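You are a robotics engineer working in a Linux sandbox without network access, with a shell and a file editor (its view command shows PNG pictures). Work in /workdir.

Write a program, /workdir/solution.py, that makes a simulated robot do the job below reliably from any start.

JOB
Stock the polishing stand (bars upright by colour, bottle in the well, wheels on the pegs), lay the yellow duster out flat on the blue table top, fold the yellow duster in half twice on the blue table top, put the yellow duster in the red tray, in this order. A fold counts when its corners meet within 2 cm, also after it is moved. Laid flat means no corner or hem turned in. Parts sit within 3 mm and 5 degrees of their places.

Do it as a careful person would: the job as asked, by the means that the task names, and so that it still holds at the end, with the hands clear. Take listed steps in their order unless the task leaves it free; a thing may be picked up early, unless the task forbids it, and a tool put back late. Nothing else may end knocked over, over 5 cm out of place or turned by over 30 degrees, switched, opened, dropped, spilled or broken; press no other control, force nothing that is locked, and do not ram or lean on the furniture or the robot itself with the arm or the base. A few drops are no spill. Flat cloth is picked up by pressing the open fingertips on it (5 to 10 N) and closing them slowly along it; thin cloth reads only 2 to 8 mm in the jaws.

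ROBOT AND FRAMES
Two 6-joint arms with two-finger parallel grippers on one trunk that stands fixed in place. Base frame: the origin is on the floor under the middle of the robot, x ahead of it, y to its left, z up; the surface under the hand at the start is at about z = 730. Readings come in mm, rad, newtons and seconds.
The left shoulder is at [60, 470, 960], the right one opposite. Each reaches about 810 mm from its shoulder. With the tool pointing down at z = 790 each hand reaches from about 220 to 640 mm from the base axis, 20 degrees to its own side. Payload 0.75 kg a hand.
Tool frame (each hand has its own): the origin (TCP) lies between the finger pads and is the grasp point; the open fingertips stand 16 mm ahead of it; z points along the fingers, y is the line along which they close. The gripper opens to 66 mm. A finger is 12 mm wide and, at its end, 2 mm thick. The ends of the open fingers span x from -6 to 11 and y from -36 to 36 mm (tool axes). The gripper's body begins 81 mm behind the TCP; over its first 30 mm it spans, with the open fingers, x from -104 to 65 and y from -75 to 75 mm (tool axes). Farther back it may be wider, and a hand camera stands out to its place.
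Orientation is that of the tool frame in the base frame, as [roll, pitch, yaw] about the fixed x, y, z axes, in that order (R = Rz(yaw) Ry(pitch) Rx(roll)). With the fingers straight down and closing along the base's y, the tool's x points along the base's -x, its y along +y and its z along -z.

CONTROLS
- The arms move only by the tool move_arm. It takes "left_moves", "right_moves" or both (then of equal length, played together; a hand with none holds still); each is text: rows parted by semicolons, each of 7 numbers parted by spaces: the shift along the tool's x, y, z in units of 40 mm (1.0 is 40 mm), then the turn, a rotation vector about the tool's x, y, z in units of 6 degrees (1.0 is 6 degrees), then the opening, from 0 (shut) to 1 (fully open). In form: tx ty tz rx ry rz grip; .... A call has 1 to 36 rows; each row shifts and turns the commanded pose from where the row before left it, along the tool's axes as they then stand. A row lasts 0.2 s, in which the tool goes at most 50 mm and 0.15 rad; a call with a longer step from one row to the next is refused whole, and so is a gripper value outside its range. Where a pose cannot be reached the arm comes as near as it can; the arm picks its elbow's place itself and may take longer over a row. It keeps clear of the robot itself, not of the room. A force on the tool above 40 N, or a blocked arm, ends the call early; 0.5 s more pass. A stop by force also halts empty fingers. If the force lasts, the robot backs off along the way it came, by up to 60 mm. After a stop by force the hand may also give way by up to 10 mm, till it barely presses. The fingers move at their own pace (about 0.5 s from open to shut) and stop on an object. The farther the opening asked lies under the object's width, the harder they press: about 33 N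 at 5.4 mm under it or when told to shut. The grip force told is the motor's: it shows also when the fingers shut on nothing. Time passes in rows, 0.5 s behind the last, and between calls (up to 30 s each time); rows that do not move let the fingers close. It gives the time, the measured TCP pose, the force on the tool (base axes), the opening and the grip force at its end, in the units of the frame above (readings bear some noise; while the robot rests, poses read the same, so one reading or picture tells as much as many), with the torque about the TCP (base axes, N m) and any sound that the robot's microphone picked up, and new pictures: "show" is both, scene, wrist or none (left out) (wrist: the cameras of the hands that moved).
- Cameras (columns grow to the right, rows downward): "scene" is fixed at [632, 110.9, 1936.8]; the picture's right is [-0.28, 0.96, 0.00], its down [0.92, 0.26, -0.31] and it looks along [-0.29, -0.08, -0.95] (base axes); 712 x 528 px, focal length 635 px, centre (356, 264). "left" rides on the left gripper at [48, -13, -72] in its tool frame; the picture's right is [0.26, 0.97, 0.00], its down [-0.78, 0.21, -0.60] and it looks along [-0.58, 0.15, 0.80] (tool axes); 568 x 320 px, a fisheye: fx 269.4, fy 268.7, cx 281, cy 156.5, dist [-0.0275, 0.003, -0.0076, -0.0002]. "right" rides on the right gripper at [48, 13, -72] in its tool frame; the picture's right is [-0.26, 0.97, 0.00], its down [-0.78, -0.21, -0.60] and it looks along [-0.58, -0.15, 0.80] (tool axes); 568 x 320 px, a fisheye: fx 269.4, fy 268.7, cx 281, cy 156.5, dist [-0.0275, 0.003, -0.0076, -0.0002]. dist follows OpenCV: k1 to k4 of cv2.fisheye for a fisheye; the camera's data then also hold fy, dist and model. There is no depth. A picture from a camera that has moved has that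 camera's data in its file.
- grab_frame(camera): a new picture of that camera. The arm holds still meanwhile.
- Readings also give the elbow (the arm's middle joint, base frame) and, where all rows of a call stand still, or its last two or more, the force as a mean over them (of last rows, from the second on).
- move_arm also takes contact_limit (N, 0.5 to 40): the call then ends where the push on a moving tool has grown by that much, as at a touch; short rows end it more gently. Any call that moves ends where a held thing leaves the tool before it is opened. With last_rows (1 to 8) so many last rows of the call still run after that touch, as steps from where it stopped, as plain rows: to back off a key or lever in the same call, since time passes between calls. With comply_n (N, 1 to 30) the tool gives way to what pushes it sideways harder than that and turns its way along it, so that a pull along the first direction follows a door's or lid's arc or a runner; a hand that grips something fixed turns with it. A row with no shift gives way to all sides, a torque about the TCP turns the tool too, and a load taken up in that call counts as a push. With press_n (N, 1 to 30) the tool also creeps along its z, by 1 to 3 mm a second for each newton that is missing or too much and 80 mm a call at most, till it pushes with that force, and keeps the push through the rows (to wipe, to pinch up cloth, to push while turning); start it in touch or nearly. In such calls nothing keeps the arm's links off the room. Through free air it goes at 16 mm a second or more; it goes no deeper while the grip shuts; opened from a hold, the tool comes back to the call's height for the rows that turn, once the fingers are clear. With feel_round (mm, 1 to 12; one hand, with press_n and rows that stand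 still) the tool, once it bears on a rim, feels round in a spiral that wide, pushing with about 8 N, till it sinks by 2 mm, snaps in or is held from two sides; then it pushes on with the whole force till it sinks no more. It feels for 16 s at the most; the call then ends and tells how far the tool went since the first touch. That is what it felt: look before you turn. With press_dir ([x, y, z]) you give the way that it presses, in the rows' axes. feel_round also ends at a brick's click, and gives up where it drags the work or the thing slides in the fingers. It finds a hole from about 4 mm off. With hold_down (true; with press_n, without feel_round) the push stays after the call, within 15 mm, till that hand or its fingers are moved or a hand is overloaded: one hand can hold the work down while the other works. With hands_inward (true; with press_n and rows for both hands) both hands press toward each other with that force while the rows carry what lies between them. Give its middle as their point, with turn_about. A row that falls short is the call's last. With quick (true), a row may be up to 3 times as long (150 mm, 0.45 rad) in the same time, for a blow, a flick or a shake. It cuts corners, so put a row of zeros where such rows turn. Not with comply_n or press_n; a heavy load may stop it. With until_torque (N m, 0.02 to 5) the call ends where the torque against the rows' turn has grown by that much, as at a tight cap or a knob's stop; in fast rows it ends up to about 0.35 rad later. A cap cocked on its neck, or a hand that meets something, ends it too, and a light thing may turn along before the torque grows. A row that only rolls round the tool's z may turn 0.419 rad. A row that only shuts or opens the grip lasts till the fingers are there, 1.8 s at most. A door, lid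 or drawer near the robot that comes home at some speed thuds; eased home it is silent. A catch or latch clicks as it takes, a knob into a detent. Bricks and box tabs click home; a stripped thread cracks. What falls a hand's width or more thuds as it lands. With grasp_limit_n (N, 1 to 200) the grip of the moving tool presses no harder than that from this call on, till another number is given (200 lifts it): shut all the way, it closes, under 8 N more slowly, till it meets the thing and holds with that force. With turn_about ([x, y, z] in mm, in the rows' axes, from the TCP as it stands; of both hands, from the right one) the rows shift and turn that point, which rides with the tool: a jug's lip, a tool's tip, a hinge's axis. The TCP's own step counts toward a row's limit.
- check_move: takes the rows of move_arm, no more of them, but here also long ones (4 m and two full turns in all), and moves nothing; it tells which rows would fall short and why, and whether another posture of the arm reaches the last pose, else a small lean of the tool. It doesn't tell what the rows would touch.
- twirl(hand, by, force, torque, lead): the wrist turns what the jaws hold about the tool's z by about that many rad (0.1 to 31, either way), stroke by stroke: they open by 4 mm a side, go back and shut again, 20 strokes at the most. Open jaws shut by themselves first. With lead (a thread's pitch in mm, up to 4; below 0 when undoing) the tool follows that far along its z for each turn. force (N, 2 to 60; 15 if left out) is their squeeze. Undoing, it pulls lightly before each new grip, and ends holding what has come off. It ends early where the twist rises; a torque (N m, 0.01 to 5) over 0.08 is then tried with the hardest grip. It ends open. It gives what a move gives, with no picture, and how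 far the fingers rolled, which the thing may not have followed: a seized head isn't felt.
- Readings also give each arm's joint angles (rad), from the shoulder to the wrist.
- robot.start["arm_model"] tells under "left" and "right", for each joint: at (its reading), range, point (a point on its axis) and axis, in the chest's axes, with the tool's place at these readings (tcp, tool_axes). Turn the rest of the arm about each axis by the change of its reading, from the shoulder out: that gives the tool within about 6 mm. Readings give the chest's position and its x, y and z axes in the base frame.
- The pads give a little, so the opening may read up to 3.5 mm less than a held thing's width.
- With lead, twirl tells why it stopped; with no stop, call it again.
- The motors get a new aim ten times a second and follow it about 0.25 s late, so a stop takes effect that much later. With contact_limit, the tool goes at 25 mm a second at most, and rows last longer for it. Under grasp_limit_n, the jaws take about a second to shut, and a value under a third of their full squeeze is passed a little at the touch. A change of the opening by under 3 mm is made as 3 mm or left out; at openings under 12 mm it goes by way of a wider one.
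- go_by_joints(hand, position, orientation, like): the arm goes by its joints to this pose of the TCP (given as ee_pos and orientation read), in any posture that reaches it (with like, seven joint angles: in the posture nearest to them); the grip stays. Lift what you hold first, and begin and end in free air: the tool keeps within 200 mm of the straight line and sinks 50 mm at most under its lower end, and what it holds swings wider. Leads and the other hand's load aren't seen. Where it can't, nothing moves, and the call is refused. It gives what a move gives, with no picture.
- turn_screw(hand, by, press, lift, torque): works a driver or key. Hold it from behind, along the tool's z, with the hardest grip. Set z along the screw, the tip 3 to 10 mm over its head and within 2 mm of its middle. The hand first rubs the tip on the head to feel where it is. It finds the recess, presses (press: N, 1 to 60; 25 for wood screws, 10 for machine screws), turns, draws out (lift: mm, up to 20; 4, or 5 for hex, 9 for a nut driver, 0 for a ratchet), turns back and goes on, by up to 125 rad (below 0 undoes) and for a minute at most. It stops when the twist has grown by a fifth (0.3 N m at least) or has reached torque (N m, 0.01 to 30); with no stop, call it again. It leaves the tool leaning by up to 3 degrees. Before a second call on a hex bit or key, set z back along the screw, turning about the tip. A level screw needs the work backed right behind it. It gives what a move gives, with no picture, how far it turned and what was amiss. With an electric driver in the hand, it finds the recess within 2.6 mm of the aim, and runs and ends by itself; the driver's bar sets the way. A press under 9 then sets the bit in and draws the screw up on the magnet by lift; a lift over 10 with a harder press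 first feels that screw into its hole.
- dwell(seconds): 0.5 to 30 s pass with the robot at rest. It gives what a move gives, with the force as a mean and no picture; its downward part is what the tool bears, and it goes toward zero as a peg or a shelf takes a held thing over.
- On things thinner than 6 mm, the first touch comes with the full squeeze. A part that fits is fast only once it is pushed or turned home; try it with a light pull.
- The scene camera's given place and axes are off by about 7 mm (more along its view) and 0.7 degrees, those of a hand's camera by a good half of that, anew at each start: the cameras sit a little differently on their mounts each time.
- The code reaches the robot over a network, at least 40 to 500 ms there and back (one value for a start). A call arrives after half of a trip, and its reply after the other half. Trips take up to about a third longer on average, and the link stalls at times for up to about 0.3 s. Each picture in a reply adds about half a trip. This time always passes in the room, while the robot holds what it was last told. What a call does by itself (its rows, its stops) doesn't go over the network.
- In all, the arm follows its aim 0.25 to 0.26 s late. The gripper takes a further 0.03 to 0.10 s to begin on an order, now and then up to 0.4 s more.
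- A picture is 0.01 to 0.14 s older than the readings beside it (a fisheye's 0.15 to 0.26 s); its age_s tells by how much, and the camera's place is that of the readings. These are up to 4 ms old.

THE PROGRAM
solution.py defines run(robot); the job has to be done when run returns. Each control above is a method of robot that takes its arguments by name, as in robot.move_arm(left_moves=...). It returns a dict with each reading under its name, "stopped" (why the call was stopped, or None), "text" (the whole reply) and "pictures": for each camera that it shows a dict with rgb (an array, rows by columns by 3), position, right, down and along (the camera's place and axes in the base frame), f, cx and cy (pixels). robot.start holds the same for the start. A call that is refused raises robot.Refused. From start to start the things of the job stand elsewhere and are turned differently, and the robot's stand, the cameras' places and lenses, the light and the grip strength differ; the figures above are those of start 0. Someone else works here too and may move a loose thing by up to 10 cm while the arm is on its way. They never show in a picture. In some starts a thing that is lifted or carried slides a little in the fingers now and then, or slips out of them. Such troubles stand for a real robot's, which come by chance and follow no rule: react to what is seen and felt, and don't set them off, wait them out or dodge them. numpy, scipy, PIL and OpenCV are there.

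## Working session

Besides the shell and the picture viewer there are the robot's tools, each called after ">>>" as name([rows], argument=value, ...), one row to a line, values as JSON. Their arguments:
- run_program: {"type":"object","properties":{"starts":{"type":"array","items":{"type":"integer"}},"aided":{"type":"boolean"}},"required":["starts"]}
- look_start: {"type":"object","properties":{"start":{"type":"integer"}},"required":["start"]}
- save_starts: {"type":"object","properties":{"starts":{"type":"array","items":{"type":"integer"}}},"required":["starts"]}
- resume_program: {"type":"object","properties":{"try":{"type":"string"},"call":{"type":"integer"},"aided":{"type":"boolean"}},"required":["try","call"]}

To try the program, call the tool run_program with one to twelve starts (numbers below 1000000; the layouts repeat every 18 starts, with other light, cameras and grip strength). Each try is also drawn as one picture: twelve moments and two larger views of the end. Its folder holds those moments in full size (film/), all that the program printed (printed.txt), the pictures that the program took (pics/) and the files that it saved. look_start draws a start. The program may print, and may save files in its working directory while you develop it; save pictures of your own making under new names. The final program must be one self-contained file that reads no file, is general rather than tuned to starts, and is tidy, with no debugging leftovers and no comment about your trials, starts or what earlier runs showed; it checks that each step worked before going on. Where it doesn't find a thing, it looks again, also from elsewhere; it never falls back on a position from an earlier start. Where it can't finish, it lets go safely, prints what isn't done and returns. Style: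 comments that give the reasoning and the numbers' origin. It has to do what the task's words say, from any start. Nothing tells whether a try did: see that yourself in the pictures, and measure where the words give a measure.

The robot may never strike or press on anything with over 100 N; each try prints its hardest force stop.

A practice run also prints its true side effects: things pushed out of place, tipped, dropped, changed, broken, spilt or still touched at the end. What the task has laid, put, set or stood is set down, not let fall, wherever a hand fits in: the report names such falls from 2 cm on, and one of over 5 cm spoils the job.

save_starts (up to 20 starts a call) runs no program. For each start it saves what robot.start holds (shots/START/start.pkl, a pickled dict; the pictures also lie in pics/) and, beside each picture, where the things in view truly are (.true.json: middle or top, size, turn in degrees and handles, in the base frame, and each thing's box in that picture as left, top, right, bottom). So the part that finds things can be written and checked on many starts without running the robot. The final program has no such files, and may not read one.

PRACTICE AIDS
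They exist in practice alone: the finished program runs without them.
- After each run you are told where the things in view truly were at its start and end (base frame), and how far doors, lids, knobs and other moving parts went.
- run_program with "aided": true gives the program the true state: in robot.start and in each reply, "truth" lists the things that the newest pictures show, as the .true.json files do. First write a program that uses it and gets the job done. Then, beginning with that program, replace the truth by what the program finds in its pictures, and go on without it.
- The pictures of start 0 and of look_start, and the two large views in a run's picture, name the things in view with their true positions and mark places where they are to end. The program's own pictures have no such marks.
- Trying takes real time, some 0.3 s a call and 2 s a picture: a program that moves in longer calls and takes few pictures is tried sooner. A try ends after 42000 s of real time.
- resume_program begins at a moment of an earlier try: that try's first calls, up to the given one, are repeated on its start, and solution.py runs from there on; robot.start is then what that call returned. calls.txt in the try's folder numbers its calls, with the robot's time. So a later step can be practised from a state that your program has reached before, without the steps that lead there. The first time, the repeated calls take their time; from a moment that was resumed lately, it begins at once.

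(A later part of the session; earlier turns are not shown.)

```bash
cd /workdir
for r in 153 154 157 158; do grep -v -E 'CHECKPOINT|pressed|resumed|swivel|gaps|scoop|SLIDE' runs/${r}_start89/out.txt | sed -E 's/ [0-9]+s [0-9]+w\]//; s/, /,/g; s/ open [0-9.]+//; s/CLOTH //' | cut -c1-190; echo; done; cat dev/dry.py; grep -n "TRAY" src/00_head.py src/30_world.py src/40_parts.py | head -20; grep -h FEEL runs/*/out.txt | head
```

```text
[359 JOB tug(w,c,0,20); c=rel(w,'s'); w.fold_first(c); c=rel(w,'f1'); f2n(w,c,over=4,spy=True); c=rel(w,'f2n'); ctug(w,c); c=rel(w,'ct'); ctug(w,c,45,25); c=rel(w,'ct'); w.into_tray(c); c=re
[360 = start [[-150,150,1],[128,142,18],[146,-140,2],[-139,-140,2]] top 18 GAP [] [291. 289.] short 10 fill 0.990 0 None
[369 tugged TC [[276,376,1],[559,367,19],[568,79,1],[277,83,2]] top 19 d [417. 401.]
[378 tugged TC [[267,366,1],[549,357,19],[561,70,1],[268,72,2]] top 19 d [417. 401.]
[380 = s [[-151,152,1],[131,144,19],[144,-143,1],[-149,-142,2]] top 19 GAP [] [294. 295.] short 11 fill 0.997 0 None
[389 pinched both 2.20 2.20
[398 = f1 [[64,154,2],[59,143,21],[68,-145,6],[63,-143,1]] top 21 GAP [(23,12),(7,5)] [149. 299.] short 6 fill 0.993 0 None
[403 pinched left [ 3.7 -0.   3.1] [-2.6 -0.1  8.4] 5.60
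[404 held [[435,384,3],[430,374,21],[445,87,6],[440,90,1]] top 21.00
[404 jaws 5.60 50.40
[406 apex [[453,240,1],[429,253,4],[445,87,6],[440,89,1]] top 113.00
[406 jaws 2.30 50.40
[408 down [[433,82,6],[392,124,13],[434,73,5],[430,76,1]] top 26.00
[408 jaws 2.20 50.40
[412 = f2n [[69,-62,7],[30,-18,13],[69,-71,5],[66,-68,1]] top 25 GAP [67 66] [149. 151.] short 7 fill 0.996 2 None
[422 = ct [[70,-64,5],[29,-21,8],[69,-72,4],[66,-70,1]] top 21 GAP [65 65] [149. 151.] short 7 fill 0.997 2 None
[432 = ct [[63,-53,3],[30,-20,9],[60,-64,3],[61,-64,1]] top 21 GAP [55 54] [149. 150.] short 14 fill 0.984 0 None
[437 held 2.20
[442 = tray [[68,-50,11],[33,-17,13],[70,-67,10],[70,-70,6]] top 25 GAP [65 65] [147. 151.] short 9 fill 0.997 3 None

[359 JOB tug(w,c,0,20); c=rel(w,'s'); w.fold_first(c); c=rel(w,'f1'); f2n(w,c,-1,over=4,spy=2); c=rel(w,'f2n'); cun(w,c); c=rel(w,'un'); ctug(w,c,45,25); c=rel(w,'ct')
[360 = start [[-150,150,1],[128,142,18],[146,-140,2],[-139,-140,2]] top 18 GAP [] [291. 289.] short 10 fill 0.990 0 None
[369 tugged TC [[275,376,1],[558,365,19],[567,77,1],[276,82,2]] top 19 d [418. 400.]
[378 tugged TC [[267,365,1],[549,357,19],[562,70,1],[269,71,2]] top 19 d [417. 401.]
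[380 = s [[-150,152,1],[132,144,19],[144,-143,1],[-149,-142,2]] top 19 GAP [] [295. 295.] short 12 fill 0.996 0 None
[389 pinched both 2.30 2.20
[398 = f1 [[64,155,2],[60,143,21],[69,-146,6],[66,-141,1]] top 21 GAP [(23,13),(8,6)] [149. 300.] short 7 fill 0.993 1 None
[403 pinched left [ 4.8 -3.9  2.5] [-0.5  2.1  9. ] 4.10
[404 held [[442,379,2],[437,368,21],[445,81,5],[443,85,1]] top 21.00
[404 jaws 4.10 50.60
[406 apex [[442,379,2],[438,368,21],[451,242,1],[372,140,28]] top 122.00
[406 jaws 2.20 50.60
[408 a115 [[442,379,2],[438,368,21],[456,310,1],[405,194,28]] top 112.00
[408 jaws 2.20 50.60
[410 a140 [[442,379,2],[440,368,19],[463,348,5],[394,243,17]] top 84.00
[410 jaws 2.20 50.60
[412 down [[428,399,1],[429,395,12],[426,398,12],[439,378,9]] top 25.00
[412 jaws 2.20 50.60
[416 = f2n [[66,79,1],[67,75,12],[65,78,12],[76,57,9]] top 28 GAP [25 24] [150. 150.] short 8 fill 0.997 2 None
[420 unroll left [385.7 346.5   4. ] [26.9 14.   1.3]
[423 = un [[66,79,1],[69,75,11],[65,79,11],[78,57,7]] top 28 GAP [26 25] [150. 150.] short 8 fill 0.999 2 None
[433 = ct [[67,79,1],[69,75,11],[65,79,11],[78,57,8]] top 28 GAP [26 26] [151. 150.] short 9 fill 0.999 4 None

[359 JOB tug(w,c,0,20); c=rel(w,'s'); c=z2(w,c,cr=dict(spy=True),spy=True)
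[360 = start [[-150,150,1],[128,142,18],[146,-140,2],[-139,-140,2]] top 18 GAP [] [291. 289.] short 10 fill 0.990 0 None
[369 tugged TC [[276,377,1],[559,369,19],[570,81,1],[278,84,2]] top 19 d [417. 401.]
[378 tugged TC [[268,368,1],[550,360,19],[562,72,1],[269,73,2]] top 19 d [417. 402.]
[380 = s [[-150,152,1],[132,145,19],[144,-143,1],[-149,-143,2]] top 19 GAP [] [294. 295.] short 11 fill 0.997 0 None
[389 pinched both 2.90 4.50
[397 f1 [[283,362,1],[288,356,1],[308,61,1],[294,66,2]] top 27.00
[397 jaws 2.70 50.00
[397 room 0.30
[401 opened [[280,359,3],[285,354,1],[308,61,1],[294,66,2]] top 17.00
[401 jaws 21.40 50.00
[402 [386.6 335.9 742.2] 10.30
[404 half [[280,360,3],[285,354,1],[308,61,1],[294,66,2]] top 27.00
[404 jaws 21.40 50.00
[405 [350.4 334.8 743.4] 8.46
[407 crept [[262,351,3],[268,346,1],[311,59,1],[298,63,2]] top 31.00
[407 jaws 21.40 50.00
[408 flat grip 4.00 [349.3 338.    7.3]
[410 apex [[290,274,97],[305,270,86],[314,66,1],[300,71,2]] top 149.00
[410 jaws 3.20 50.00
[412 a140 [[264,107,67],[275,134,59],[314,66,1],[300,71,2]] top 97.00
[412 jaws 3.40 50.00
[412 room -0.08 23.05
[414 down [[266,72,21],[276,92,24],[314,66,1],[299,70,3]] top 47.00
[414 jaws 3.40 50.00
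[419 = z2 [[-87,-69,5],[-79,-48,18],[-37,-70,1],[-53,-67,4]] top 23 GAP [51 50] [164. 152.] short 30 fill 0.971 -4 None

[359 JOB tug(w,c,0,20); c=rel(w,'s'); c=z3(w,c,cr=dict(spy=True),spy=True,R=124,dx=6,p1=22,lean=0)
[360 = start [[-150,150,1],[128,142,18],[146,-140,2],[-139,-140,2]] top 18 GAP [] [291. 289.] short 10 fill 0.990 0 None
[369 tugged TC [[275,376,1],[558,365,19],[567,77,1],[276,82,2]] top 19 d [418. 400.]
[378 tugged TC [[267,364,1],[548,356,19],[561,69,1],[268,70,2]] top 19 d [416. 401.]
[380 = s [[-150,152,1],[131,144,19],[144,-143,1],[-149,-142,2]] top 19 GAP [] [295. 295.] short 12 fill 0.996 0 None
[389 pinched both 2.30 2.90
[397 f1 [[277,368,1],[283,366,1],[295,70,1],[288,73,4]] top 27.00
[397 jaws 2.20 49.70
[402 crept [[273,365,2],[279,363,1],[295,70,1],[288,73,4]] top 29.00
[402 jaws 19.60 49.70
[403 flat grip 2.50 [390.3 344.7   5.8]
[404 room 0.54
[406 apex [[287,279,37],[365,271,24],[298,72,1],[291,75,4]] top 146.00
[406 jaws 2.50 49.70
[408 a140 [[270,98,5],[356,219,19],[298,72,1],[291,75,4]] top 100.00
[408 jaws 2.50 49.70
[408 room 0.11 38.36
[410 down [[265,94,4],[367,203,20],[300,70,1],[294,73,4]] top 39.00
[410 jaws 2.50 49.70
[414 = z3 [[-93,-48,4],[15,55,14],[-58,-72,1],[-64,-69,4]] top 27 GAP [43 42] [163. 147.] short 25 fill 0.976 0 None

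"""dry run helpers: restore a checkpoint with a fake robot that follows paths exactly"""
from off import *
import types
def restore(path):
    w=Folder.__new__(Folder); w.left=Arm.__new__(Arm); w.right=Arm.__new__(Arm); w.arms=(w.left,w.right); w.sightings=[]
    class U(pickle.Unpickler):
        def persistent_load(s,i): return Pose(i[1],i[2]) if i[0]=='Pose' else getattr(w,i[1]) if i[0]=='Arm' else Part(i[1],Pose(i[2],i[3])) if i[0]=='Part' else None
    d=U(open(path,'rb')).load(); w.__dict__.update(d['w'])
    for k,v in d['arms'].items(): getattr(w,k).__dict__.update(v)
    w.truth=d['truth']; w.log=[]
    def play(paths,openings=None,pressing=False,**o):
        for arm,path in paths.items():
            qs=np.array([arm.q]+[arm.solve(p) for p in path]); jump=np.abs(np.diff(qs,axis=0)).max()
            if jump>0.5: print('   JUMP',arm.name,jump.round(2))
            arm.read_q=arm.solve(path[-1])-arm.offset
            if openings and arm in openings: arm.width=arm.opening=max(2.5,np.atleast_1d(openings[arm])[-1])
        w.log.append(paths)
    def still(openings,rows=1,**o):
        for arm,v in openings.items(): arm.width=arm.opening=max(2.5,np.atleast_1d(v)[-1])
    w.play=play; w.hold_still=still; w.press=lambda arm,f,way: play({arm:[arm.pose.raised(-9)]})
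    return w
def note(*a):
    if a[0] not in ('pressed','pinched') or (a[0]=='pressed' and VERB): print('  ',*[('%.2f'%x if isinstance(x,float) else x) for x in a])
VERB=False
lib.note=note
import traceback; lib.traceback=traceback
src/40_parts.py:12:TRAY_HALF, TRAY_RIM, TRAY_FLOOR = 105.0, 25.0, 4.0
src/40_parts.py:13:TRAY = box_points(-TRAY_HALF, TRAY_HALF, -TRAY_HALF, TRAY_HALF, 0, TRAY_RIM)
src/40_parts.py:171:                fits = [outline.fit(TRAY, lambda v: on_table(x + v[0], y + v[1], yaw + v[2]), (40, 40, 1.0))
src/40_parts.py:173:                best = max(fits, key=lambda pose: outline.match(pose(TRAY)))
src/40_parts.py:174:                if outline.match(best(TRAY)) > 0.85:
src/40_parts.py:185:        for body in [part.points for part in self.seated] + [self.tray(TRAY)]:
[451 1180s 364w] FEEL (-18,-18) 10.8 (6,6) 5.8 (12,12) 9.5 (18,18) 6.9 (26,26) 9.3 (40,40) 10.3 (60,60) 11.8 (40,6) 7.6 (40,12) 7.4 (40,20) 9.8 (6,40) 8.8 (12,40) 6.9 (20,40) 7.5 (40,40) 11.0 (-18,-18) 13.2
```

```bash
cd /workdir; python3 - <<'E'
import json,glob
for k in range(18):
    f=glob.glob('shots/%d/pics/*scene*.true.json'%k) or glob.glob('shots/%d/*scene*.true.json'%k)
    d=json.load(open(f[0])); d=d if isinstance(d,list) else d.get('things',d)
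    for t in d:
        if 'tray' in t['name']: print(k,{a:b for a,b in t.items() if a not in('box','name')})
E
cat > dev/t90.py <<'E'
from dry import *
w=restore('/workdir/runs/142_start89/ck359.pkl'); a=w.right
for z in (20,60,110,145,170):
    out=[]
    for x in (290,322,370,420,470,514):
        y=0
        while max(a.room(p) for p in reaching(a,at((x,y),z),np.pi/2) if p(HAND_BODY)[:,2].min()>745)>0.02: y+=3
        out.append(y-3)
    print(z,out)
a=w.left
for y in (-20,30,80,130):
  for x in (350,400):
    print(y,x,[max([p for p in range(-20,50,5) if a.room(tips_at(at((x,y),22),0,l*DEG,p*DEG))>0.02],default=None) for l in (0,10,20)])
E
cd dev; python3 t90.py
```

```text
0 {'top': [450.0, 375.0, 734.0], 'size': [200.0, 200.0], 'yaw': 90.0}
0 {'centre': [450.0, 375.0, 742.0], 'size': [210.0, 210.0, 25.0], 'yaw': -90.0, 'tilt': 0, 'foot_top_z': [730.0, 755.0]}
1 {'top': [400.0, 325.0, 734.0], 'size': [200.0, 200.0], 'yaw': 90.0}
1 {'centre': [400.0, 325.0, 742.0], 'size': [210.0, 210.0, 25.0], 'yaw': -90.0, 'tilt': 0, 'foot_top_z': [730.0, 755.0]}
2 {'top': [400.0, 425.0, 734.0], 'size': [200.0, 200.0], 'yaw': 90.0}
2 {'centre': [400.0, 425.0, 742.0], 'size': [210.0, 210.0, 25.0], 'yaw': -90.0, 'tilt': 0, 'foot_top_z': [730.0, 755.0]}
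3 {'top': [450.0, 525.0, 734.0], 'size': [200.0, 200.0], 'yaw': 90.0}
3 {'centre': [450.0, 525.0, 742.0], 'size': [210.0, 210.0, 25.0], 'yaw': -90.0, 'tilt': 0, 'foot_top_z': [730.0, 755.0]}
4 {'top': [450.0, 425.0, 734.0], 'size': [200.0, 200.0], 'yaw': 90.0}
4 {'centre': [450.0, 425.0, 742.0], 'size': [210.0, 210.0, 25.0], 'yaw': -90.0, 'tilt': 0, 'foot_top_z': [730.0, 755.0]}
5 {'top': [400.0, 325.0, 734.0], 'size': [200.0, 200.0], 'yaw': 90.0}
5 {'centre': [400.0, 325.0, 742.0], 'size': [210.0, 210.0, 25.0], 'yaw': -90.0, 'tilt': 0, 'foot_top_z': [730.0, 755.0]}
6 {'top': [400.0, 425.0, 734.0], 'size': [200.0, 200.0], 'yaw': 90.0}
6 {'centre': [400.0, 425.0, 742.0], 'size': [210.0, 210.0, 25.0], 'yaw': -90.0, 'tilt': 0, 'foot_top_z': [730.0, 755.0]}
7 {'top': [350.0, 375.0, 734.0], 'size': [200.0, 200.0], 'yaw': 90.0}
7 {'centre': [350.0, 375.0, 742.0], 'size': [210.0, 210.0, 25.0], 'yaw': -90.0, 'tilt': 0, 'foot_top_z': [730.0, 755.0]}
8 {'top': [450.0, 475.0, 734.0], 'size': [200.0, 200.0], 'yaw': 90.0}
8 {'centre': [450.0, 475.0, 742.0], 'size': [210.0, 210.0, 25.0], 'yaw': -90.0, 'tilt': 0, 'foot_top_z': [730.0, 755.0]}
9 {'top': [400.0, 325.0, 734.0], 'size': [200.0, 200.0], 'yaw': 90.0}
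9 {'centre': [400.0, 325.0, 742.0], 'size': [210.0, 210.0, 25.0], 'yaw': -90.0, 'tilt': 0, 'foot_top_z': [730.0, 755.0]}
10 {'top': [400.0, 375.0, 734.0], 'size': [200.0, 200.0], 'yaw': 90.0}
11 {'top': [400.0, 425.0, 734.0], 'size': [200.0, 200.0], 'yaw': 90.0}
11 {'centre': [400.0, 425.0, 742.0], 'size': [210.0, 210.0, 25.0], 'yaw': -90.0, 'tilt': 0, 'foot_top_z': [730.0, 755.0]}
12 {'top': [350.0, 325.0, 734.0], 'size': [200.0, 200.0], 'yaw': 90.0}
12 {'centre': [350.0, 325.0, 742.0], 'size': [210.0, 210.0, 25.0], 'yaw': -90.0, 'tilt': 0, 'foot_top_z': [730.0, 755.0]}
13 {'top': [400.0, 425.0, 734.0], 'size': [200.0, 200.0], 'yaw': 90.0}
13 {'centre': [400.0, 425.0, 742.0], 'size': [210.0, 210.0, 25.0], 'yaw': -90.0, 'tilt': 0, 'foot_top_z': [730.0, 755.0]}
14 {'top': [450.0, 475.0, 734.0], 'size': [200.0, 200.0], 'yaw': 90.0}
14 {'centre': [450.0, 475.0, 742.0], 'size': [210.0, 210.0, 25.0], 'yaw': -90.0, 'tilt': 0, 'foot_top_z': [730.0, 755.0]}
15 {'top': [400.0, 325.0, 734.0], 'size': [200.0, 200.0], 'yaw': 90.0}
15 {'centre': [400.0, 325.0, 742.0], 'size': [210.0, 210.0, 25.0], 'yaw': -90.0, 'tilt': 0, 'foot_top_z': [730.0, 755.0]}
16 {'top': [400.0, 375.0, 734.0], 'size': [200.0, 200.0], 'yaw': 90.0}
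16 {'centre': [400.0, 375.0, 742.0], 'size': [210.0, 210.0, 25.0], 'yaw': -90.0, 'tilt': 0, 'foot_top_z': [730.0, 755.0]}
17 {'top': [450.0, 525.0, 734.0], 'size': [200.0, 200.0], 'yaw': 90.0}
17 {'centre': [450.0, 525.0, 742.0], 'size': [210.0, 210.0, 25.0], 'yaw': -90.0, 'tilt': 0, 'foot_top_z': [730.0, 755.0]}
20 [210, 201, 183, 153, 120, 87]
60 [240, 231, 210, 186, 156, 123]
110 [267, 255, 237, 213, 183, 153]
145 [276, 267, 249, 225, 195, 168]
170 [285, 276, 255, 234, 204, 177]
-20 350 [5, 10, 15]
-20 400 [-5, 0, 5]
30 350 [15, 20, 25]
30 400 [10, 15, 20]
80 350 [30, 35, 40]
80 400 [20, 25, 35]
130 350 [40, 45, 45]
130 400 [35, 40, 45]
```

```bash
cd /workdir; python3 - <<'E'
s=open('src/60_hands.py').read()
s=s.replace('''    def carry_both(self, middles, apart, speed=22.0, toe=0.0, fling=(), leans=None):''','''    def carry_both(self, middles, apart, speed=22.0, toe=0.0, fling=(), leans=None, slope=0.0):''')
s=s.replace('''        stations = [*paced(np.c_[[(left + right) / 2, *middles], 200 * yaws, spans], speed),     # a turn counts 200 mm a rad
                    *((*point, 0.0, apart) for point in fling)]''','''        slopes = slope + undone * (np.arcsin(unit(left - right)[2]) - slope)
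        stations = [*paced(np.c_[[(left + right) / 2, *middles], 200 * yaws, slopes, spans], speed),     # a turn counts 200 mm a rad
                    *((*point, 0.0, slope, apart) for point in fling)]''')
s=s.replace('''side * span / 2 * rot_z(turn / 200)[:, 1], turn / 200''','''side * span / 2 * rot_z(turn / 200) @ (0, np.cos(rise), np.sin(rise)), turn / 200''')
s=s.replace("for x, y, z, turn, span in stations]","for x, y, z, turn, rise, span in stations]")
open('src/60_hands.py','w').write(s)
E
cp dev/folds.py dev/folds_159.py
python3 - <<'E'
import re
s=open('/workdir/dev/folds.py').read()
blocks=re.split(r'\n(?=def )',s)
keep=[b for b in blocks if re.match(r'def (rel|G|peek|tc|tug|survey|drag)\(',b)]
open('/workdir/dev/folds.py','w').write('\n'.join(b.rstrip() for b in keep)+'''
def f1r(w, cloth, over=34., x=322., run=160., up=25., spy=False, low=20):
    _, ahead, _ = cloth.frame(); corners = cloth.quad()
    right, left = (corners[np.argsort(side * corners @ left_of(ahead))[:2]].mean(0) for side in (1, -1))
    across = unit(left - right); centre, width = cloth.chord((left + right) / 2, across, 24)
    pair = w.best_pair(*[w.pinch_options(arm, centre + (side * (width / 2 - 13) + 2) * across, across, (0,), SPINE_SPAN) for arm, side in zip(w.arms, (1, -1))])
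    apart = w.pinch_both(*pair[1:], SPINE_SPAN, together=True) + np.clip(0.7 * (SIDE - width), 0, 6)
    w.raise_ridge(); hang = HALF - 13; end = np.array([x, w.lane[1] + over - HALF]); way = -X; slope = up / apart
    here = (tips(w.left) + tips(w.right)) / 2; start = end - run * way
    w.carry_both([at(here, 70), at(here, hang + 27 + up / 2), at(start, hang + 27 + up / 2), at(start, hang + 6 + up / 2)], apart, 15, slope=slope)
    note('tilts', [np.arccos(-a.pose.R[2, 2]) / DEG for a in w.arms])
    if spy: peek(w, 'hung')
    w.carry_both([at(end - step * way, max(low, height) + up / 2) for step, height in hang * DOUBLE_LAY], apart, 22, slope=slope)
    note('tilts', [np.arccos(-a.pose.R[2, 2]) / DEG for a in w.arms])
    if spy: peek(w, 'down')
    widths = np.array([13.0, 32.0, 50.0])
    w.play({arm: [arm.pose.moved(np.r_[width / 2 * way, 0]) for width in widths] for arm in w.arms}, dict.fromkeys(w.arms, widths))
    w.play({arm: through([arm.pose, *(levelled(arm.pose, at(tips(arm)[:2] + 28 * way, height + up * (arm is w.left))) for height in (12, 70))], 10) for arm in w.arms})
def rimgrip(w, c, deep=15., pitch=45., gape=40., z=9., zc=27., side=6., spy=False):
    arm = w.left; m, ahead, size = c.frame(); left = left_of(ahead)
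    mid, width = c.chord(m, ahead, 40); right = mid + ((c.chord(mid, left, 50)[0] - mid) @ left - c.chord(mid, left, 50)[1] / 2) * left
    hi = cloth_in(c.view, 28.); cm, length = hi.chord(mid + side * ahead, left, 24); end = cm + length / 2 * left
    em, ew = hi.chord(end - 25 * left, ahead, 12); rm, rw = c.chord(right + 30 * left, ahead, 15)
    note('end', end, 'overhang', end[1] - w.lane[1], 'right', right, 'widths', ew, width, rw, 'asides', (em - mid) @ ahead, (rm - mid) @ ahead)
    end = end + ((em - end) @ ahead + side) * ahead
    def P(d, width, h): q = tips_at(at(end - d * left, h), angle_of(ahead), 0, -pitch * DEG); return q.moved(width / 2 * upper_finger(q))
    note('clear', [round(w.obstacles().clearance(q(hand_points(k)))) for q, k in ((P(-12, gape, z), gape), (P(deep, gape, z), gape), (P(deep, 6, zc), 6))], 'room', arm.room(P(deep, gape, z)))
    w.fly(arm, P(-12, gape, 80), opening=gape); w.go(arm, P(-12, gape, z + 3), P(deep, gape, z), speed=12)
    if spy: w.look(arm)
    widths = closing(gape, 7); w.play({arm: [P(deep, max(k, 6), zc + (z - zc) * max(0, k - 13) / (gape - 13)) for k in widths]}, {arm: widths}); note('flat grip', arm.width, tips(arm) - (0, 0, 730))
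    if spy: w.look(arm); peek(w, 'held')
    w.goal = right + ((rm - right) @ ahead + side) * ahead + deep * left; w.left_way = left; w.L = HALF - deep; w.pitch = pitch
def ulay(w, R=128., over=0., low=20., speed=14, spy=False, p1=None, comb=24, cz=15):
    arm = w.left; left = w.left_way; O = w.goal + w.L * left; h = angle_of(left) / DEG - 90; off = tips(arm)[:2] - O; off = off - off @ left * left
    if p1 is None: p1 = max(p for p in range(-20, 46, 3) if arm.room(tips_at(at(w.goal - 25 * left, low), h * DEG, 0, p * DEG)) > 0.02)
    S = lambda a: (at(O + R * np.cos(a * DEG) * left + off * max(0, 1 - a / 70), R * np.sin(a * DEG) + 2.5 + 5 * a / 180), h, 0, np.interp(a, (0, 40, 90, 130, 180), (w.pitch, w.pitch, 0, -p1, -p1)))
    path = gliding(arm, [S(a) for a in (25, 45, 70, 90)], speed); note('room', min(map(arm.room, path)), 'p1', p1); w.bear({arm: path})
    if spy: peek(w, 'apex')
    path = gliding(arm, [S(115), S(140), S(160), (at(w.goal - over * left, low), h, 0, -p1)], speed); note('room', min(map(arm.room, path)), w.obstacles().clearance(path[-1](hand_points(8))))
    w.bear({arm: path}); note('tips', tips(arm) - at(w.goal, 0))
    if spy: peek(w, 'down')
    upper, widths = upper_finger(arm.pose) if p1 > 3 else np.r_[left, 0], np.array([13.0, 20.0])
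    w.play({arm: [arm.pose.moved(upper * width / 2) for width in widths]}, {arm: widths})
    out = np.r_[-left, 0]
    w.go(arm, arm.pose.moved(comb * out - (low - cz) * UP), arm.pose.moved((comb + 4) * out + 50 * UP), speed=10)
def fr(w, c, a={}, b={}, u={}, spy=True, tray=True):
    f1r(w, c, spy=spy, **a); c = rel(w, 'f1'); rimgrip(w, c, spy=spy, **b); ulay(w, spy=spy, **u); c = rel(w, 'f2')
    if tray: w.into_tray(c); c = rel(w, 'tray')
    return c
''')
E
echo "fr(w,c)" > dev/queue.txt; ./b.sh main_k5; cat b.sh
cat > dev/t91.py <<'E'
from dry import *
import sys
exec(open('/workdir/dev/folds.py').read(), lib.__dict__)
for ck,v in (('142_start89/ck359','142_start89/v359'),('124_start64/ck255','124_start64/v255')):
    w=restore('/workdir/runs/%s.pkl'%ck); c=cloth_in(load('/workdir/runs/%s.pkl'%v)); 
    def send(rows,o):
        for a in rows: a.width=a.opening=2.5
    w.send=send
    lib.f1r(w,c)
E
cat dev/off.py | head -30
```

```text
#!/bin/sh
cat dev/exp.py dev/folds.py dev/$1.py > /tmp/main.py && python3 build.py /tmp/main.py
from lib import *
import lib,pickle,glob,sys
sys.path.insert(0,'/workdir')
from mont import mont
np.set_printoptions(suppress=True,precision=1,linewidth=220)
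def load(f):
    d=pickle.load(open(f,'rb'));L=d['lens']
    pic=dict(rgb=d['rgb'],f=L['focal'][0],fy=L['focal'][1],cx=L['centre'][0],cy=L['centre'][1],dist=L['dist'])
    v=View(pic,Pose(d['p'],d['R']));v.clear=np.unpackbits(d['clear'])[:v.clear.size].reshape(v.clear.shape)>0;v.reference=d['ref'];v.d=d;v.name=d['name'];v.truth=d['truth']
    v.hands={k:Pose(p,R) for k,(p,R,w) in d['hands'].items()}
    return v
def img(v,s=1): return cv2.resize(v.rgb.astype(np.uint8),None,fx=s,fy=s,interpolation=cv2.INTER_CUBIC)
def dots(im,px,s=1,c=(255,0,255),r=1):
    for u in np.atleast_2d(px):
        if abs(u).max()<5000: cv2.circle(im,tuple(((u+.5)*s-.5).round().astype(int).tolist()),r,c,-1)
    return im
def show(ims,cols=2,s=1,labels=None,out='/workdir/v/a.png'): mont(ims,cols,s,out,labels)
```

```bash
cd /workdir/dev; python3 t91.py
```

```text
   pinched both 2.50 2.50
   tilts [np.float64(0.0), np.float64(57.00000000000003)]
   tilts [np.float64(0.0), np.float64(36.0)]
   pinched both 2.50 2.50
   tilts [np.float64(0.0), np.float64(17.999999999999986)]
   tilts [np.float64(0.0), np.float64(0.0)]
```

>>> resume_program(try="142_start89", call=359, aided=true)

```text
start 89: the program ran to its end; ended at 1045 s after 45 calls; force stops 0; side effects: none; picture: runs/160_start89/film.png
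truly, at the start (base frame, mm): compound bar middle [407.0, -51.0, 766.0], turned -80.0 degrees; compound bar middle [421.0, -119.0, 766.0], turned -76.0 degrees; compound bar middle [377.0, 6.0, 766.0], turned -104.0 degrees; felt wheel middle [392.0, 130.0, 739.0], turned 67.0 degrees; felt wheel middle [311.0, -42.0, 739.0], turned -116.0 degrees; felt wheel middle [343.0, -187.0, 739.0], turned 129.0 degrees; polish bottle middle [435.0, -208.0, 770.0], turned -18.0 degrees; yellow duster middle [508.0, 230.0, 747.0], its own corners [[535.0, 212.0, 731.0], [530.0, 92.0, 731.0], [436.0, 222.0, 767.0], [556.0, 347.0, 731.0]], 30% lying open; blue table top top [492.0, 230.0, 730.0], turned 90.0 degrees; red tray top [450.0, 525.0, 734.0], turned 90.0 degrees; red tray middle [450.0, 525.0, 742.0], turned -90.0 degrees
truly, at the end (base frame, mm): compound bar middle [561.0, 9.0, 774.0], turned -90.0 degrees; compound bar middle [562.0, -51.0, 774.0], turned -90.0 degrees; compound bar middle [562.0, -112.0, 774.0], turned -89.0 degrees; felt wheel middle [500.0, -79.0, 747.0], turned 28.0 degrees; felt wheel middle [500.0, 4.0, 747.0], turned -77.0 degrees; felt wheel middle [500.0, -164.0, 747.0], turned 98.0 degrees; polish bottle middle [561.0, -180.0, 778.0], turned -14.0 degrees; yellow duster middle [451.0, 526.0, 738.0], its own corners [[516.0, 459.0, 745.0], [508.0, 454.0, 735.0], [527.0, 460.0, 737.0], [525.0, 463.0, 735.0]], 27% lying open; blue table top top [492.0, 230.0, 730.0], turned 90.0 degrees; red tray top [450.0, 527.0, 734.0], turned 90.0 degrees; brown spares box left back ear middle [322.0, -645.0, 731.0], turned to 0.0 degrees (shut 90.0, open 0.0); brown spares box left lid wing middle [332.0, -535.0, 731.0], turned to 0.0 degrees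 (shut 90.0, open 0.0); brown spares box left side middle [322.0, -757.0, 731.0], turned to 0.0 degrees (shut 90.0, open 0.0); brown spares box back wall middle [428.0, -645.0, 731.0], turned to -0.0 degrees (shut 90.0, open 0.0); brown spares box lid middle [428.0, -538.0, 731.0], turned to 0.0 degrees (shut 90.0, open 0.0); brown spares box middle [428.0, -757.0, 731.0], turned 0.0 degrees
truly, parts that move: brown spares box left back ear turns from 90 (shut) to 0 (open) degrees: 0 at the start, 0 to 0 on the way, 0 at the end; brown spares box left lid wing turns from 90 (shut) to 0 (open) degrees: 0 at the start, 0 to 0 on the way, 0 at the end; brown spares box left side turns from 90 (shut) to 0 (open) degrees: 0 at the start, 0 to 0 on the way, 0 at the end; brown spares box back wall turns from 90 (shut) to 0 (open) degrees: -0 at the start, -0 to -0 on the way, -0 at the end; brown spares box lid turns from 90 (shut) to 0 (open) degrees: 0 at the start, 0 to 0 on the way, 0 at the end
```

```bash
cd /workdir; dev/o.sh; cat dev/last.sh; python3 dev/raw.py 3 0.8 160_start89:all
```

```text
08:49
runs/160_start89
[359 JOB fr(w,c)
[369 pinched both 4.10 3.40
[372 tilts [np.float64(0.5095957598152041),np.float64(56.849859912693965)]
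[373 hung [[491,471,35],[522,443,45],[506,172,8],[479,180,2]] top 175.00
[373 jaws 2.20 2.00
[374 tilts [np.float64(0.6768355496083589),np.float64(36.64336822586827)]
[375 down [[436,462,11],[433,454,34],[455,172,4],[451,178,1]] top 63.00
[375 jaws 2.20 2.00
[380 = f1 [[60,147,6],[59,142,34],[70,-141,4],[67,-135,1]] top 34 GAP [(28,5),(7,7)] [148. 291.] short 10 fill 0.985 2 None
[380 end [379.6 454.9] overhang 36.85 right [385.4 164.7] widths 134.80 148.06 148.17 asides -0.10 -2.07
[380 clear [9,10,13] room 0.59
[384 flat grip 3.10 [380.3 432.5  30.6]
[386 held [[424,462,21],[428,450,49],[455,172,4],[451,178,1]] top 49.00
[386 jaws 3.10 50.00
[386 room 0.55 p1 40
[388 apex [[416,354,138],[423,299,135],[455,178,5],[452,183,1]] top 146.00
[388 jaws 2.30 50.00
[388 room 0.14 42.19
[389 tips [-3.6  5.  15.2]
[390 down [[417,189,48],[426,170,1],[455,178,2],[452,182,1]] top 48.00
[390 jaws 2.30 50.00
[394 = f2 [[57,-67,22],[59,-70,1],[78,-57,2],[75,-53,1]] top 22 GAP [31 23] [156. 149.] short 16 fill 0.989 0 None
[399 held 6.10
[404 = tray [[66,-66,15],[58,-71,5],[77,-65,7],[75,-62,5]] top 20 GAP [20 20] [153. 149.] short 10 fill 0.996 0 None
#!/bin/sh
# last.sh n cols scale : the last n pictures of the newest run
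cd /workdir; d=$(ls runs | tail -1); python3 dev/raw.py ${2:-4} ${3:-1} $d:$(ls runs/$d/v*.pkl | tail -${1:-8} | sed -E 's/.*v([0-9]+).pkl/\1/' | paste -sd,)
```

View /workdir/v/a.png

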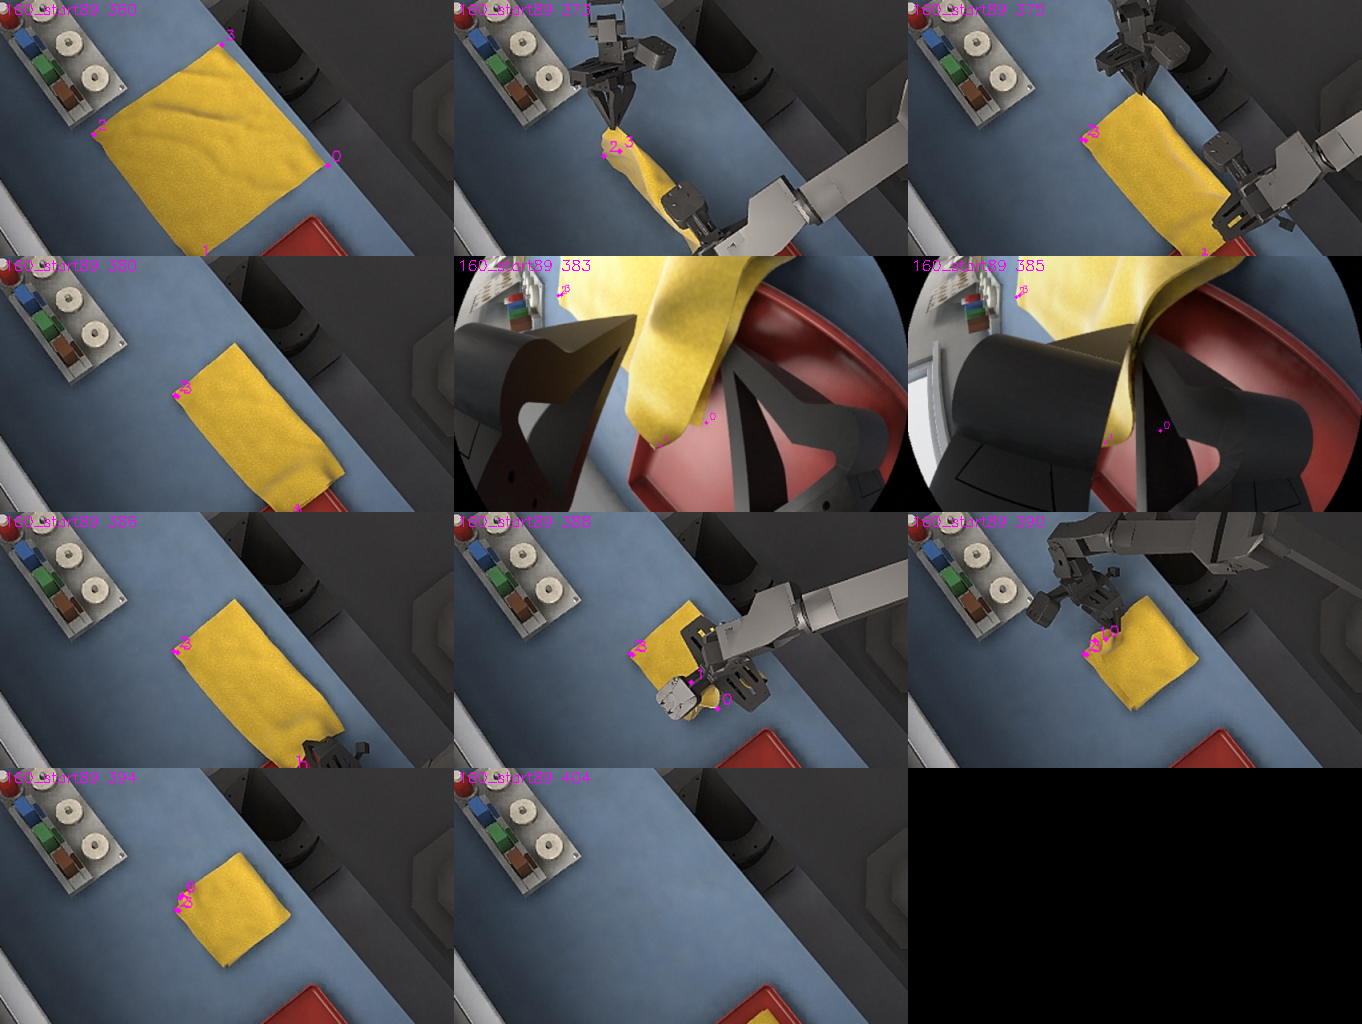

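```bash
cd /workdir
cat >> dev/folds.py <<'E'
def edge(c, point, way, half=12):
    m, length = c.chord(point, way, half); return m + length / 2 * way
def rimgrip(w, c, inside=10., pitch=45., gape=40., z=9., zc=27., side=55., spy=False):
    arm = w.left; m, ahead, size = c.frame(); left = left_of(ahead)
    rim = m + (w.lane[1] - m[1]) / left[1] * left
    spot = edge(cloth_in(c.view, 29.), rim, ahead, 8) - side * ahead
    right = edge(c, edge(c, m - 120 * left, ahead, 15) - side * ahead, -left, 40)
    note('spot', spot, 'right', right, 'overhang', SIDE - 2 - (spot - right) @ left)
    def P(d, width, h): q = tips_at(at(spot + d * left, h), angle_of(ahead), 0, -pitch * DEG); return q.moved(width / 2 * upper_finger(q))
    note('clear', [round(w.obstacles().clearance(q(hand_points(k)))) for q, k in ((P(45, gape, z), gape), (P(inside, gape, z), gape), (P(inside, 6, zc), 6))], 'room', arm.room(P(inside, gape, z)))
    w.fly(arm, P(45, gape, 80), opening=gape); w.go(arm, P(45, gape, z + 3), P(inside + 2, gape, z), speed=12); note('under', tips(arm) - P(inside + 2, gape, z)(PINCH))
    if spy: w.look(arm)
    widths = closing(gape, 7); w.play({arm: [P(inside, max(k, 6), zc + (z - zc) * max(0, k - 13) / (gape - 13)) for k in widths]}, {arm: widths}); note('flat grip', arm.width, tips(arm) - at(spot, 0))
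    if spy: w.look(arm); peek(w, 'held')
    deep = SIDE - 2 - (tips(arm)[:2] - right) @ left; note('tips', tips(arm) - (0, 0, 730), 'deep', deep)
    w.goal = right + ((tips(arm)[:2] - spot) @ ahead) * ahead + deep * left; w.left_way = left; w.L = HALF - deep; w.pitch = pitch
def ulay(w, dR=-2., over=4., low=20., speed=14, spy=False, p1=None, comb=24, cz=15, sweep=8.):
    arm = w.left; left = w.left_way; O = w.goal + w.L * left; h = angle_of(left) / DEG - 90; off = tips(arm)[:2] - O; off = off - off @ left * left; R = w.L + dR; ahead = -left_of(left)
    if p1 is None: p1 = max(p for p in range(-20, 46, 3) if arm.room(tips_at(at(w.goal - 25 * left, low), h * DEG, 0, p * DEG)) > 0.02)
    S = lambda a: (at(O + R * np.cos(a * DEG) * left + off * max(0, 1 - a / 70) + np.interp(a, (90, 150, 180), (0, sweep, sweep)) * ahead, R * np.sin(a * DEG) + 2.5 + 5 * a / 180), h, 0, np.interp(a, (0, 40, 90, 130, 180), (w.pitch, w.pitch, 0, -p1, -p1)))
    path = gliding(arm, [S(a) for a in (25, 45, 70, 90)], speed); note('room', min(map(arm.room, path)), 'p1', p1); w.bear({arm: path})
    if spy: peek(w, 'apex')
    path = gliding(arm, [S(115), S(140), S(160), (at(w.goal - over * left, low), h, 0, -p1)], speed); note('room', min(map(arm.room, path)), w.obstacles().clearance(path[-1](hand_points(8))))
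    w.bear({arm: path}); note('tips', tips(arm) - at(w.goal, 0)); w.settle({arm: path[-1]}, 1.5, 2); note('tips', tips(arm) - at(w.goal, 0))
    if spy: w.look(arm); peek(w, 'down')
    upper, widths = upper_finger(arm.pose) if p1 > 3 else np.r_[left, 0], np.array([13.0, 20.0])
    w.play({arm: [arm.pose.moved(upper * width / 2) for width in widths]}, {arm: widths})
    out = np.r_[-left, 0]
    w.go(arm, arm.pose.moved(comb * out - (low - cz) * UP), arm.pose.moved((comb + 4) * out + 50 * UP), speed=10)
E
echo "fr(w,c,a=dict(over=26,x=350,run=150))" > dev/queue.txt; ./b.sh main_k5
```

```text
(no output)
```

>>> resume_program(try="142_start89", call=359, aided=true)

```text
start 89: the program ran to its end; ended at 1049 s after 49 calls; force stops 0; side effects: none; picture: runs/161_start89/film.png
truly, at the start (base frame, mm): compound bar middle [407.0, -51.0, 766.0], turned -80.0 degrees; compound bar middle [421.0, -119.0, 766.0], turned -76.0 degrees; compound bar middle [377.0, 6.0, 766.0], turned -104.0 degrees; felt wheel middle [392.0, 130.0, 739.0], turned 67.0 degrees; felt wheel middle [311.0, -42.0, 739.0], turned -116.0 degrees; felt wheel middle [343.0, -187.0, 739.0], turned 129.0 degrees; polish bottle middle [435.0, -208.0, 770.0], turned -18.0 degrees; yellow duster middle [508.0, 230.0, 747.0], its own corners [[535.0, 212.0, 731.0], [530.0, 92.0, 731.0], [436.0, 222.0, 767.0], [556.0, 347.0, 731.0]], 30% lying open; blue table top top [492.0, 230.0, 730.0], turned 90.0 degrees; red tray top [450.0, 525.0, 734.0], turned 90.0 degrees; red tray middle [450.0, 525.0, 742.0], turned -90.0 degrees
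truly, at the end (base frame, mm): compound bar middle [561.0, 9.0, 774.0], turned -90.0 degrees; compound bar middle [562.0, -51.0, 774.0], turned -90.0 degrees; compound bar middle [562.0, -112.0, 774.0], turned -89.0 degrees; felt wheel middle [500.0, -79.0, 747.0], turned 28.0 degrees; felt wheel middle [500.0, 4.0, 747.0], turned -77.0 degrees; felt wheel middle [500.0, -164.0, 747.0], turned 98.0 degrees; polish bottle middle [561.0, -180.0, 778.0], turned -14.0 degrees; yellow duster middle [455.0, 529.0, 738.0], its own corners [[526.0, 463.0, 746.0], [511.0, 462.0, 738.0], [520.0, 457.0, 736.0], [519.0, 460.0, 735.0]], 27% lying open; blue table top top [492.0, 230.0, 730.0], turned 90.0 degrees; red tray top [450.0, 529.0, 734.0], turned 90.0 degrees; brown spares box left back ear middle [322.0, -645.0, 731.0], turned to 0.0 degrees (shut 90.0, open 0.0); brown spares box left lid wing middle [332.0, -535.0, 731.0], turned to 0.0 degrees (shut 90.0, open 0.0); brown spares box left side middle [322.0, -757.0, 731.0], turned to 0.0 degrees (shut 90.0, open 0.0); brown spares box back wall middle [428.0, -645.0, 731.0], turned to -0.0 degrees (shut 90.0, open 0.0); brown spares box lid middle [428.0, -538.0, 731.0], turned to 0.0 degrees (shut 90.0, open 0.0); brown spares box middle [428.0, -757.0, 731.0], turned 0.0 degrees
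truly, parts that move: brown spares box left back ear turns from 90 (shut) to 0 (open) degrees: 0 at the start, 0 to 0 on the way, 0 at the end; brown spares box left lid wing turns from 90 (shut) to 0 (open) degrees: 0 at the start, 0 to 0 on the way, 0 at the end; brown spares box left side turns from 90 (shut) to 0 (open) degrees: 0 at the start, 0 to 0 on the way, 0 at the end; brown spares box back wall turns from 90 (shut) to 0 (open) degrees: -0 at the start, -0 to -0 on the way, -0 at the end; brown spares box lid turns from 90 (shut) to 0 (open) degrees: 0 at the start, 0 to 0 on the way, 0 at the end
```

```bash
cd /workdir; dev/o.sh; dev/last.sh 12 3 0.8
```

```text
08:54
runs/161_start89
[359 JOB fr(w,c,a=dict(over=26,x=350,run=150))
[369 pinched both 2.90 4.00
[372 tilts [np.float64(0.5710570922495283),np.float64(60.12415275082263)]
[373 hung [[496,461,32],[528,440,41],[509,158,9],[496,169,3]] top 173.00
[373 jaws 2.90 2.00
[374 tilts [np.float64(0.6544761000761569),np.float64(39.38615750169469)]
[375 down [[469,450,25],[461,421,49],[484,161,5],[473,164,1]] top 62.00
[375 jaws 2.90 2.00
[380 = f1 [[70,148,26],[62,119,49],[70,-142,5],[66,-138,1]] top 49 GAP [(38,30),(7,6)] [148. 293.] short 5 fill 0.995 2 None
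[380 spot [414.8 418.8] right [424.4 153.8] overhang 24.83
[380 clear [14,4,5] room 0.54
[382 under [2.6 1.1 1.8]
[384 flat grip 2.30 [-2.2  4.4 28.9]
[386 held [[465,448,41],[458,424,49],[477,160,5],[473,164,1]] top 49.00
[386 jaws 2.30 50.00
[386 tips [412.6 423.3  28.9] deep 20.32
[386 room 0.57 p1 34
[388 apex [[469,317,147],[456,282,127],[476,162,5],[472,167,1]] top 148.00
[388 jaws 2.20 50.00
[388 room 0.12 34.01
[389 tips [-3.1  0.6 15.7]
[391 tips [ 0.4 -5.  20.7]
[393 down [[473,152,30],[460,160,5],[474,157,3],[472,162,1]] top 43.00
[393 jaws 2.20 50.00
[397 = f2 [[70,-68,16],[57,-61,4],[68,-61,2],[66,-57,1]] top 23 GAP [19 15] [150. 150.] short 15 fill 0.986 2 None
[403 held 6.10
[408 = tray [[75,-65,16],[60,-66,8],[69,-71,6],[68,-68,5]] top 21 GAP [17 15] [150. 150.] short 8 fill 0.996 -1 None
```

View /workdir/v/a.png

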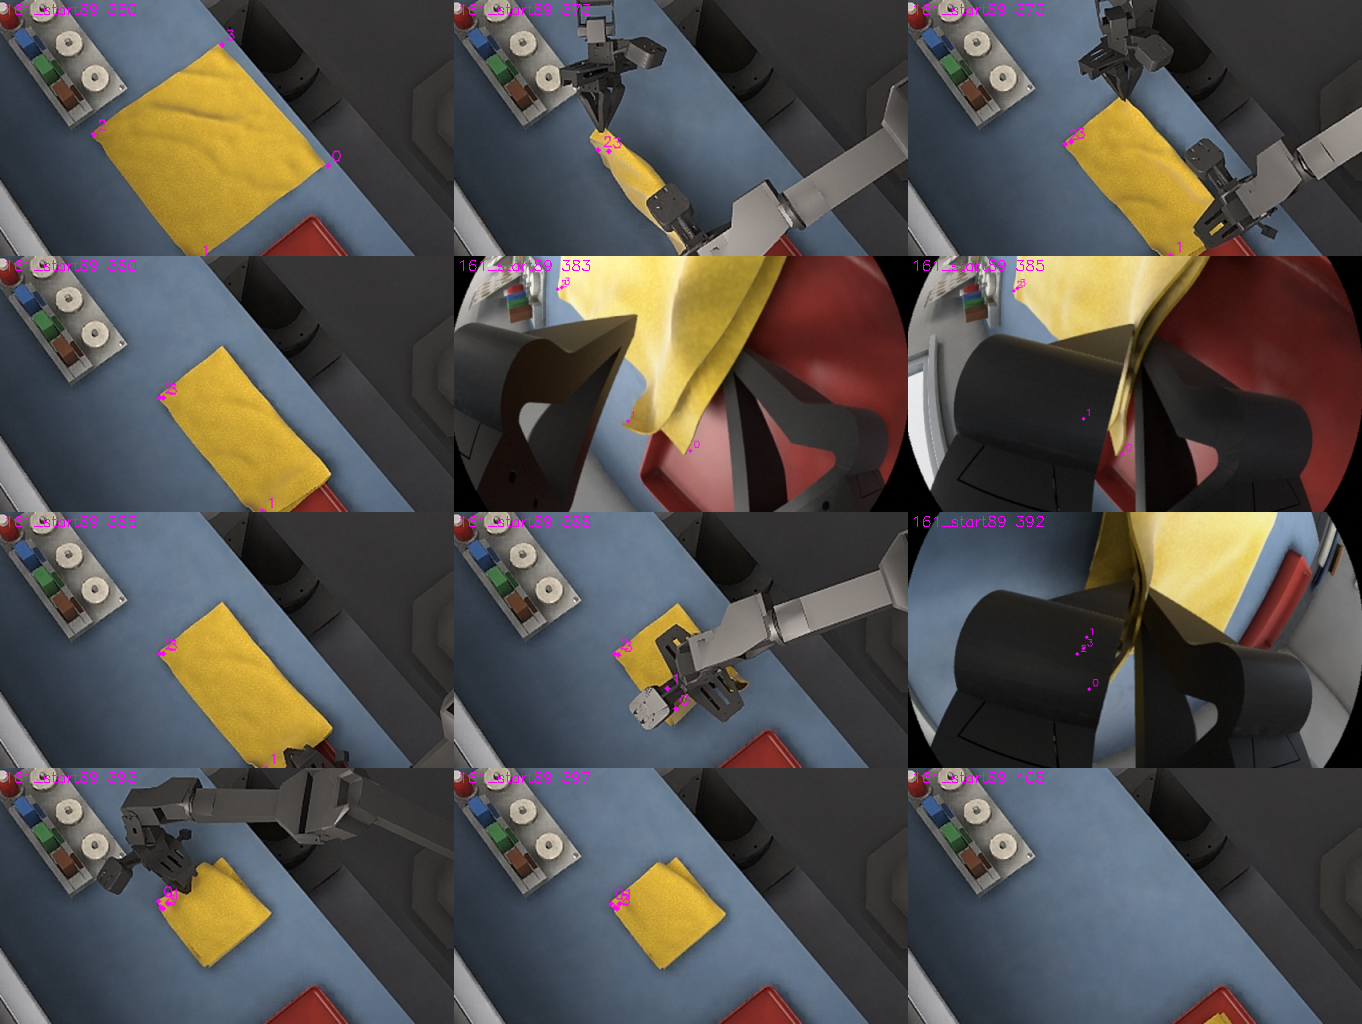

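```bash
cd /workdir; cat > dev/t92.py <<'E'
import pickle,glob,sys
for r in sys.argv[1:]:
    last=None;out=[]
    for f in sorted(glob.glob('/workdir/runs/%s/v*.pkl'%r),key=lambda f:int(f.split('/v')[-1][:-4])):
        d=pickle.load(open(f,'rb')); t=[t for t in d['truth'] or [] if 'tray' in t['name'] and 'top' in t]
        if t and (t[0]['top'][:2],t[0]['yaw'])!=last: last=(t[0]['top'][:2],t[0]['yaw']); out.append((f.split('/v')[-1][:-4],last))
    print(r,out)
E
python3 dev/t92.py 160_start89 161_start89
echo "fr(w,c,a=dict(over=28,x=350,run=150),b=dict(side=69,inside=11),u=dict(sweep=0,over=1))" > dev/queue.txt; ./b.sh main_k5
```

```text
160_start89 [('360', ([450.0, 525.0], 90.0)), ('385', ([450.0, 526.0], 90.0)), ('404', ([450.0, 527.0], 90.0))]
161_start89 [('360', ([450.0, 525.0], 90.0)), ('385', ([450.0, 529.0], 90.0))]
```

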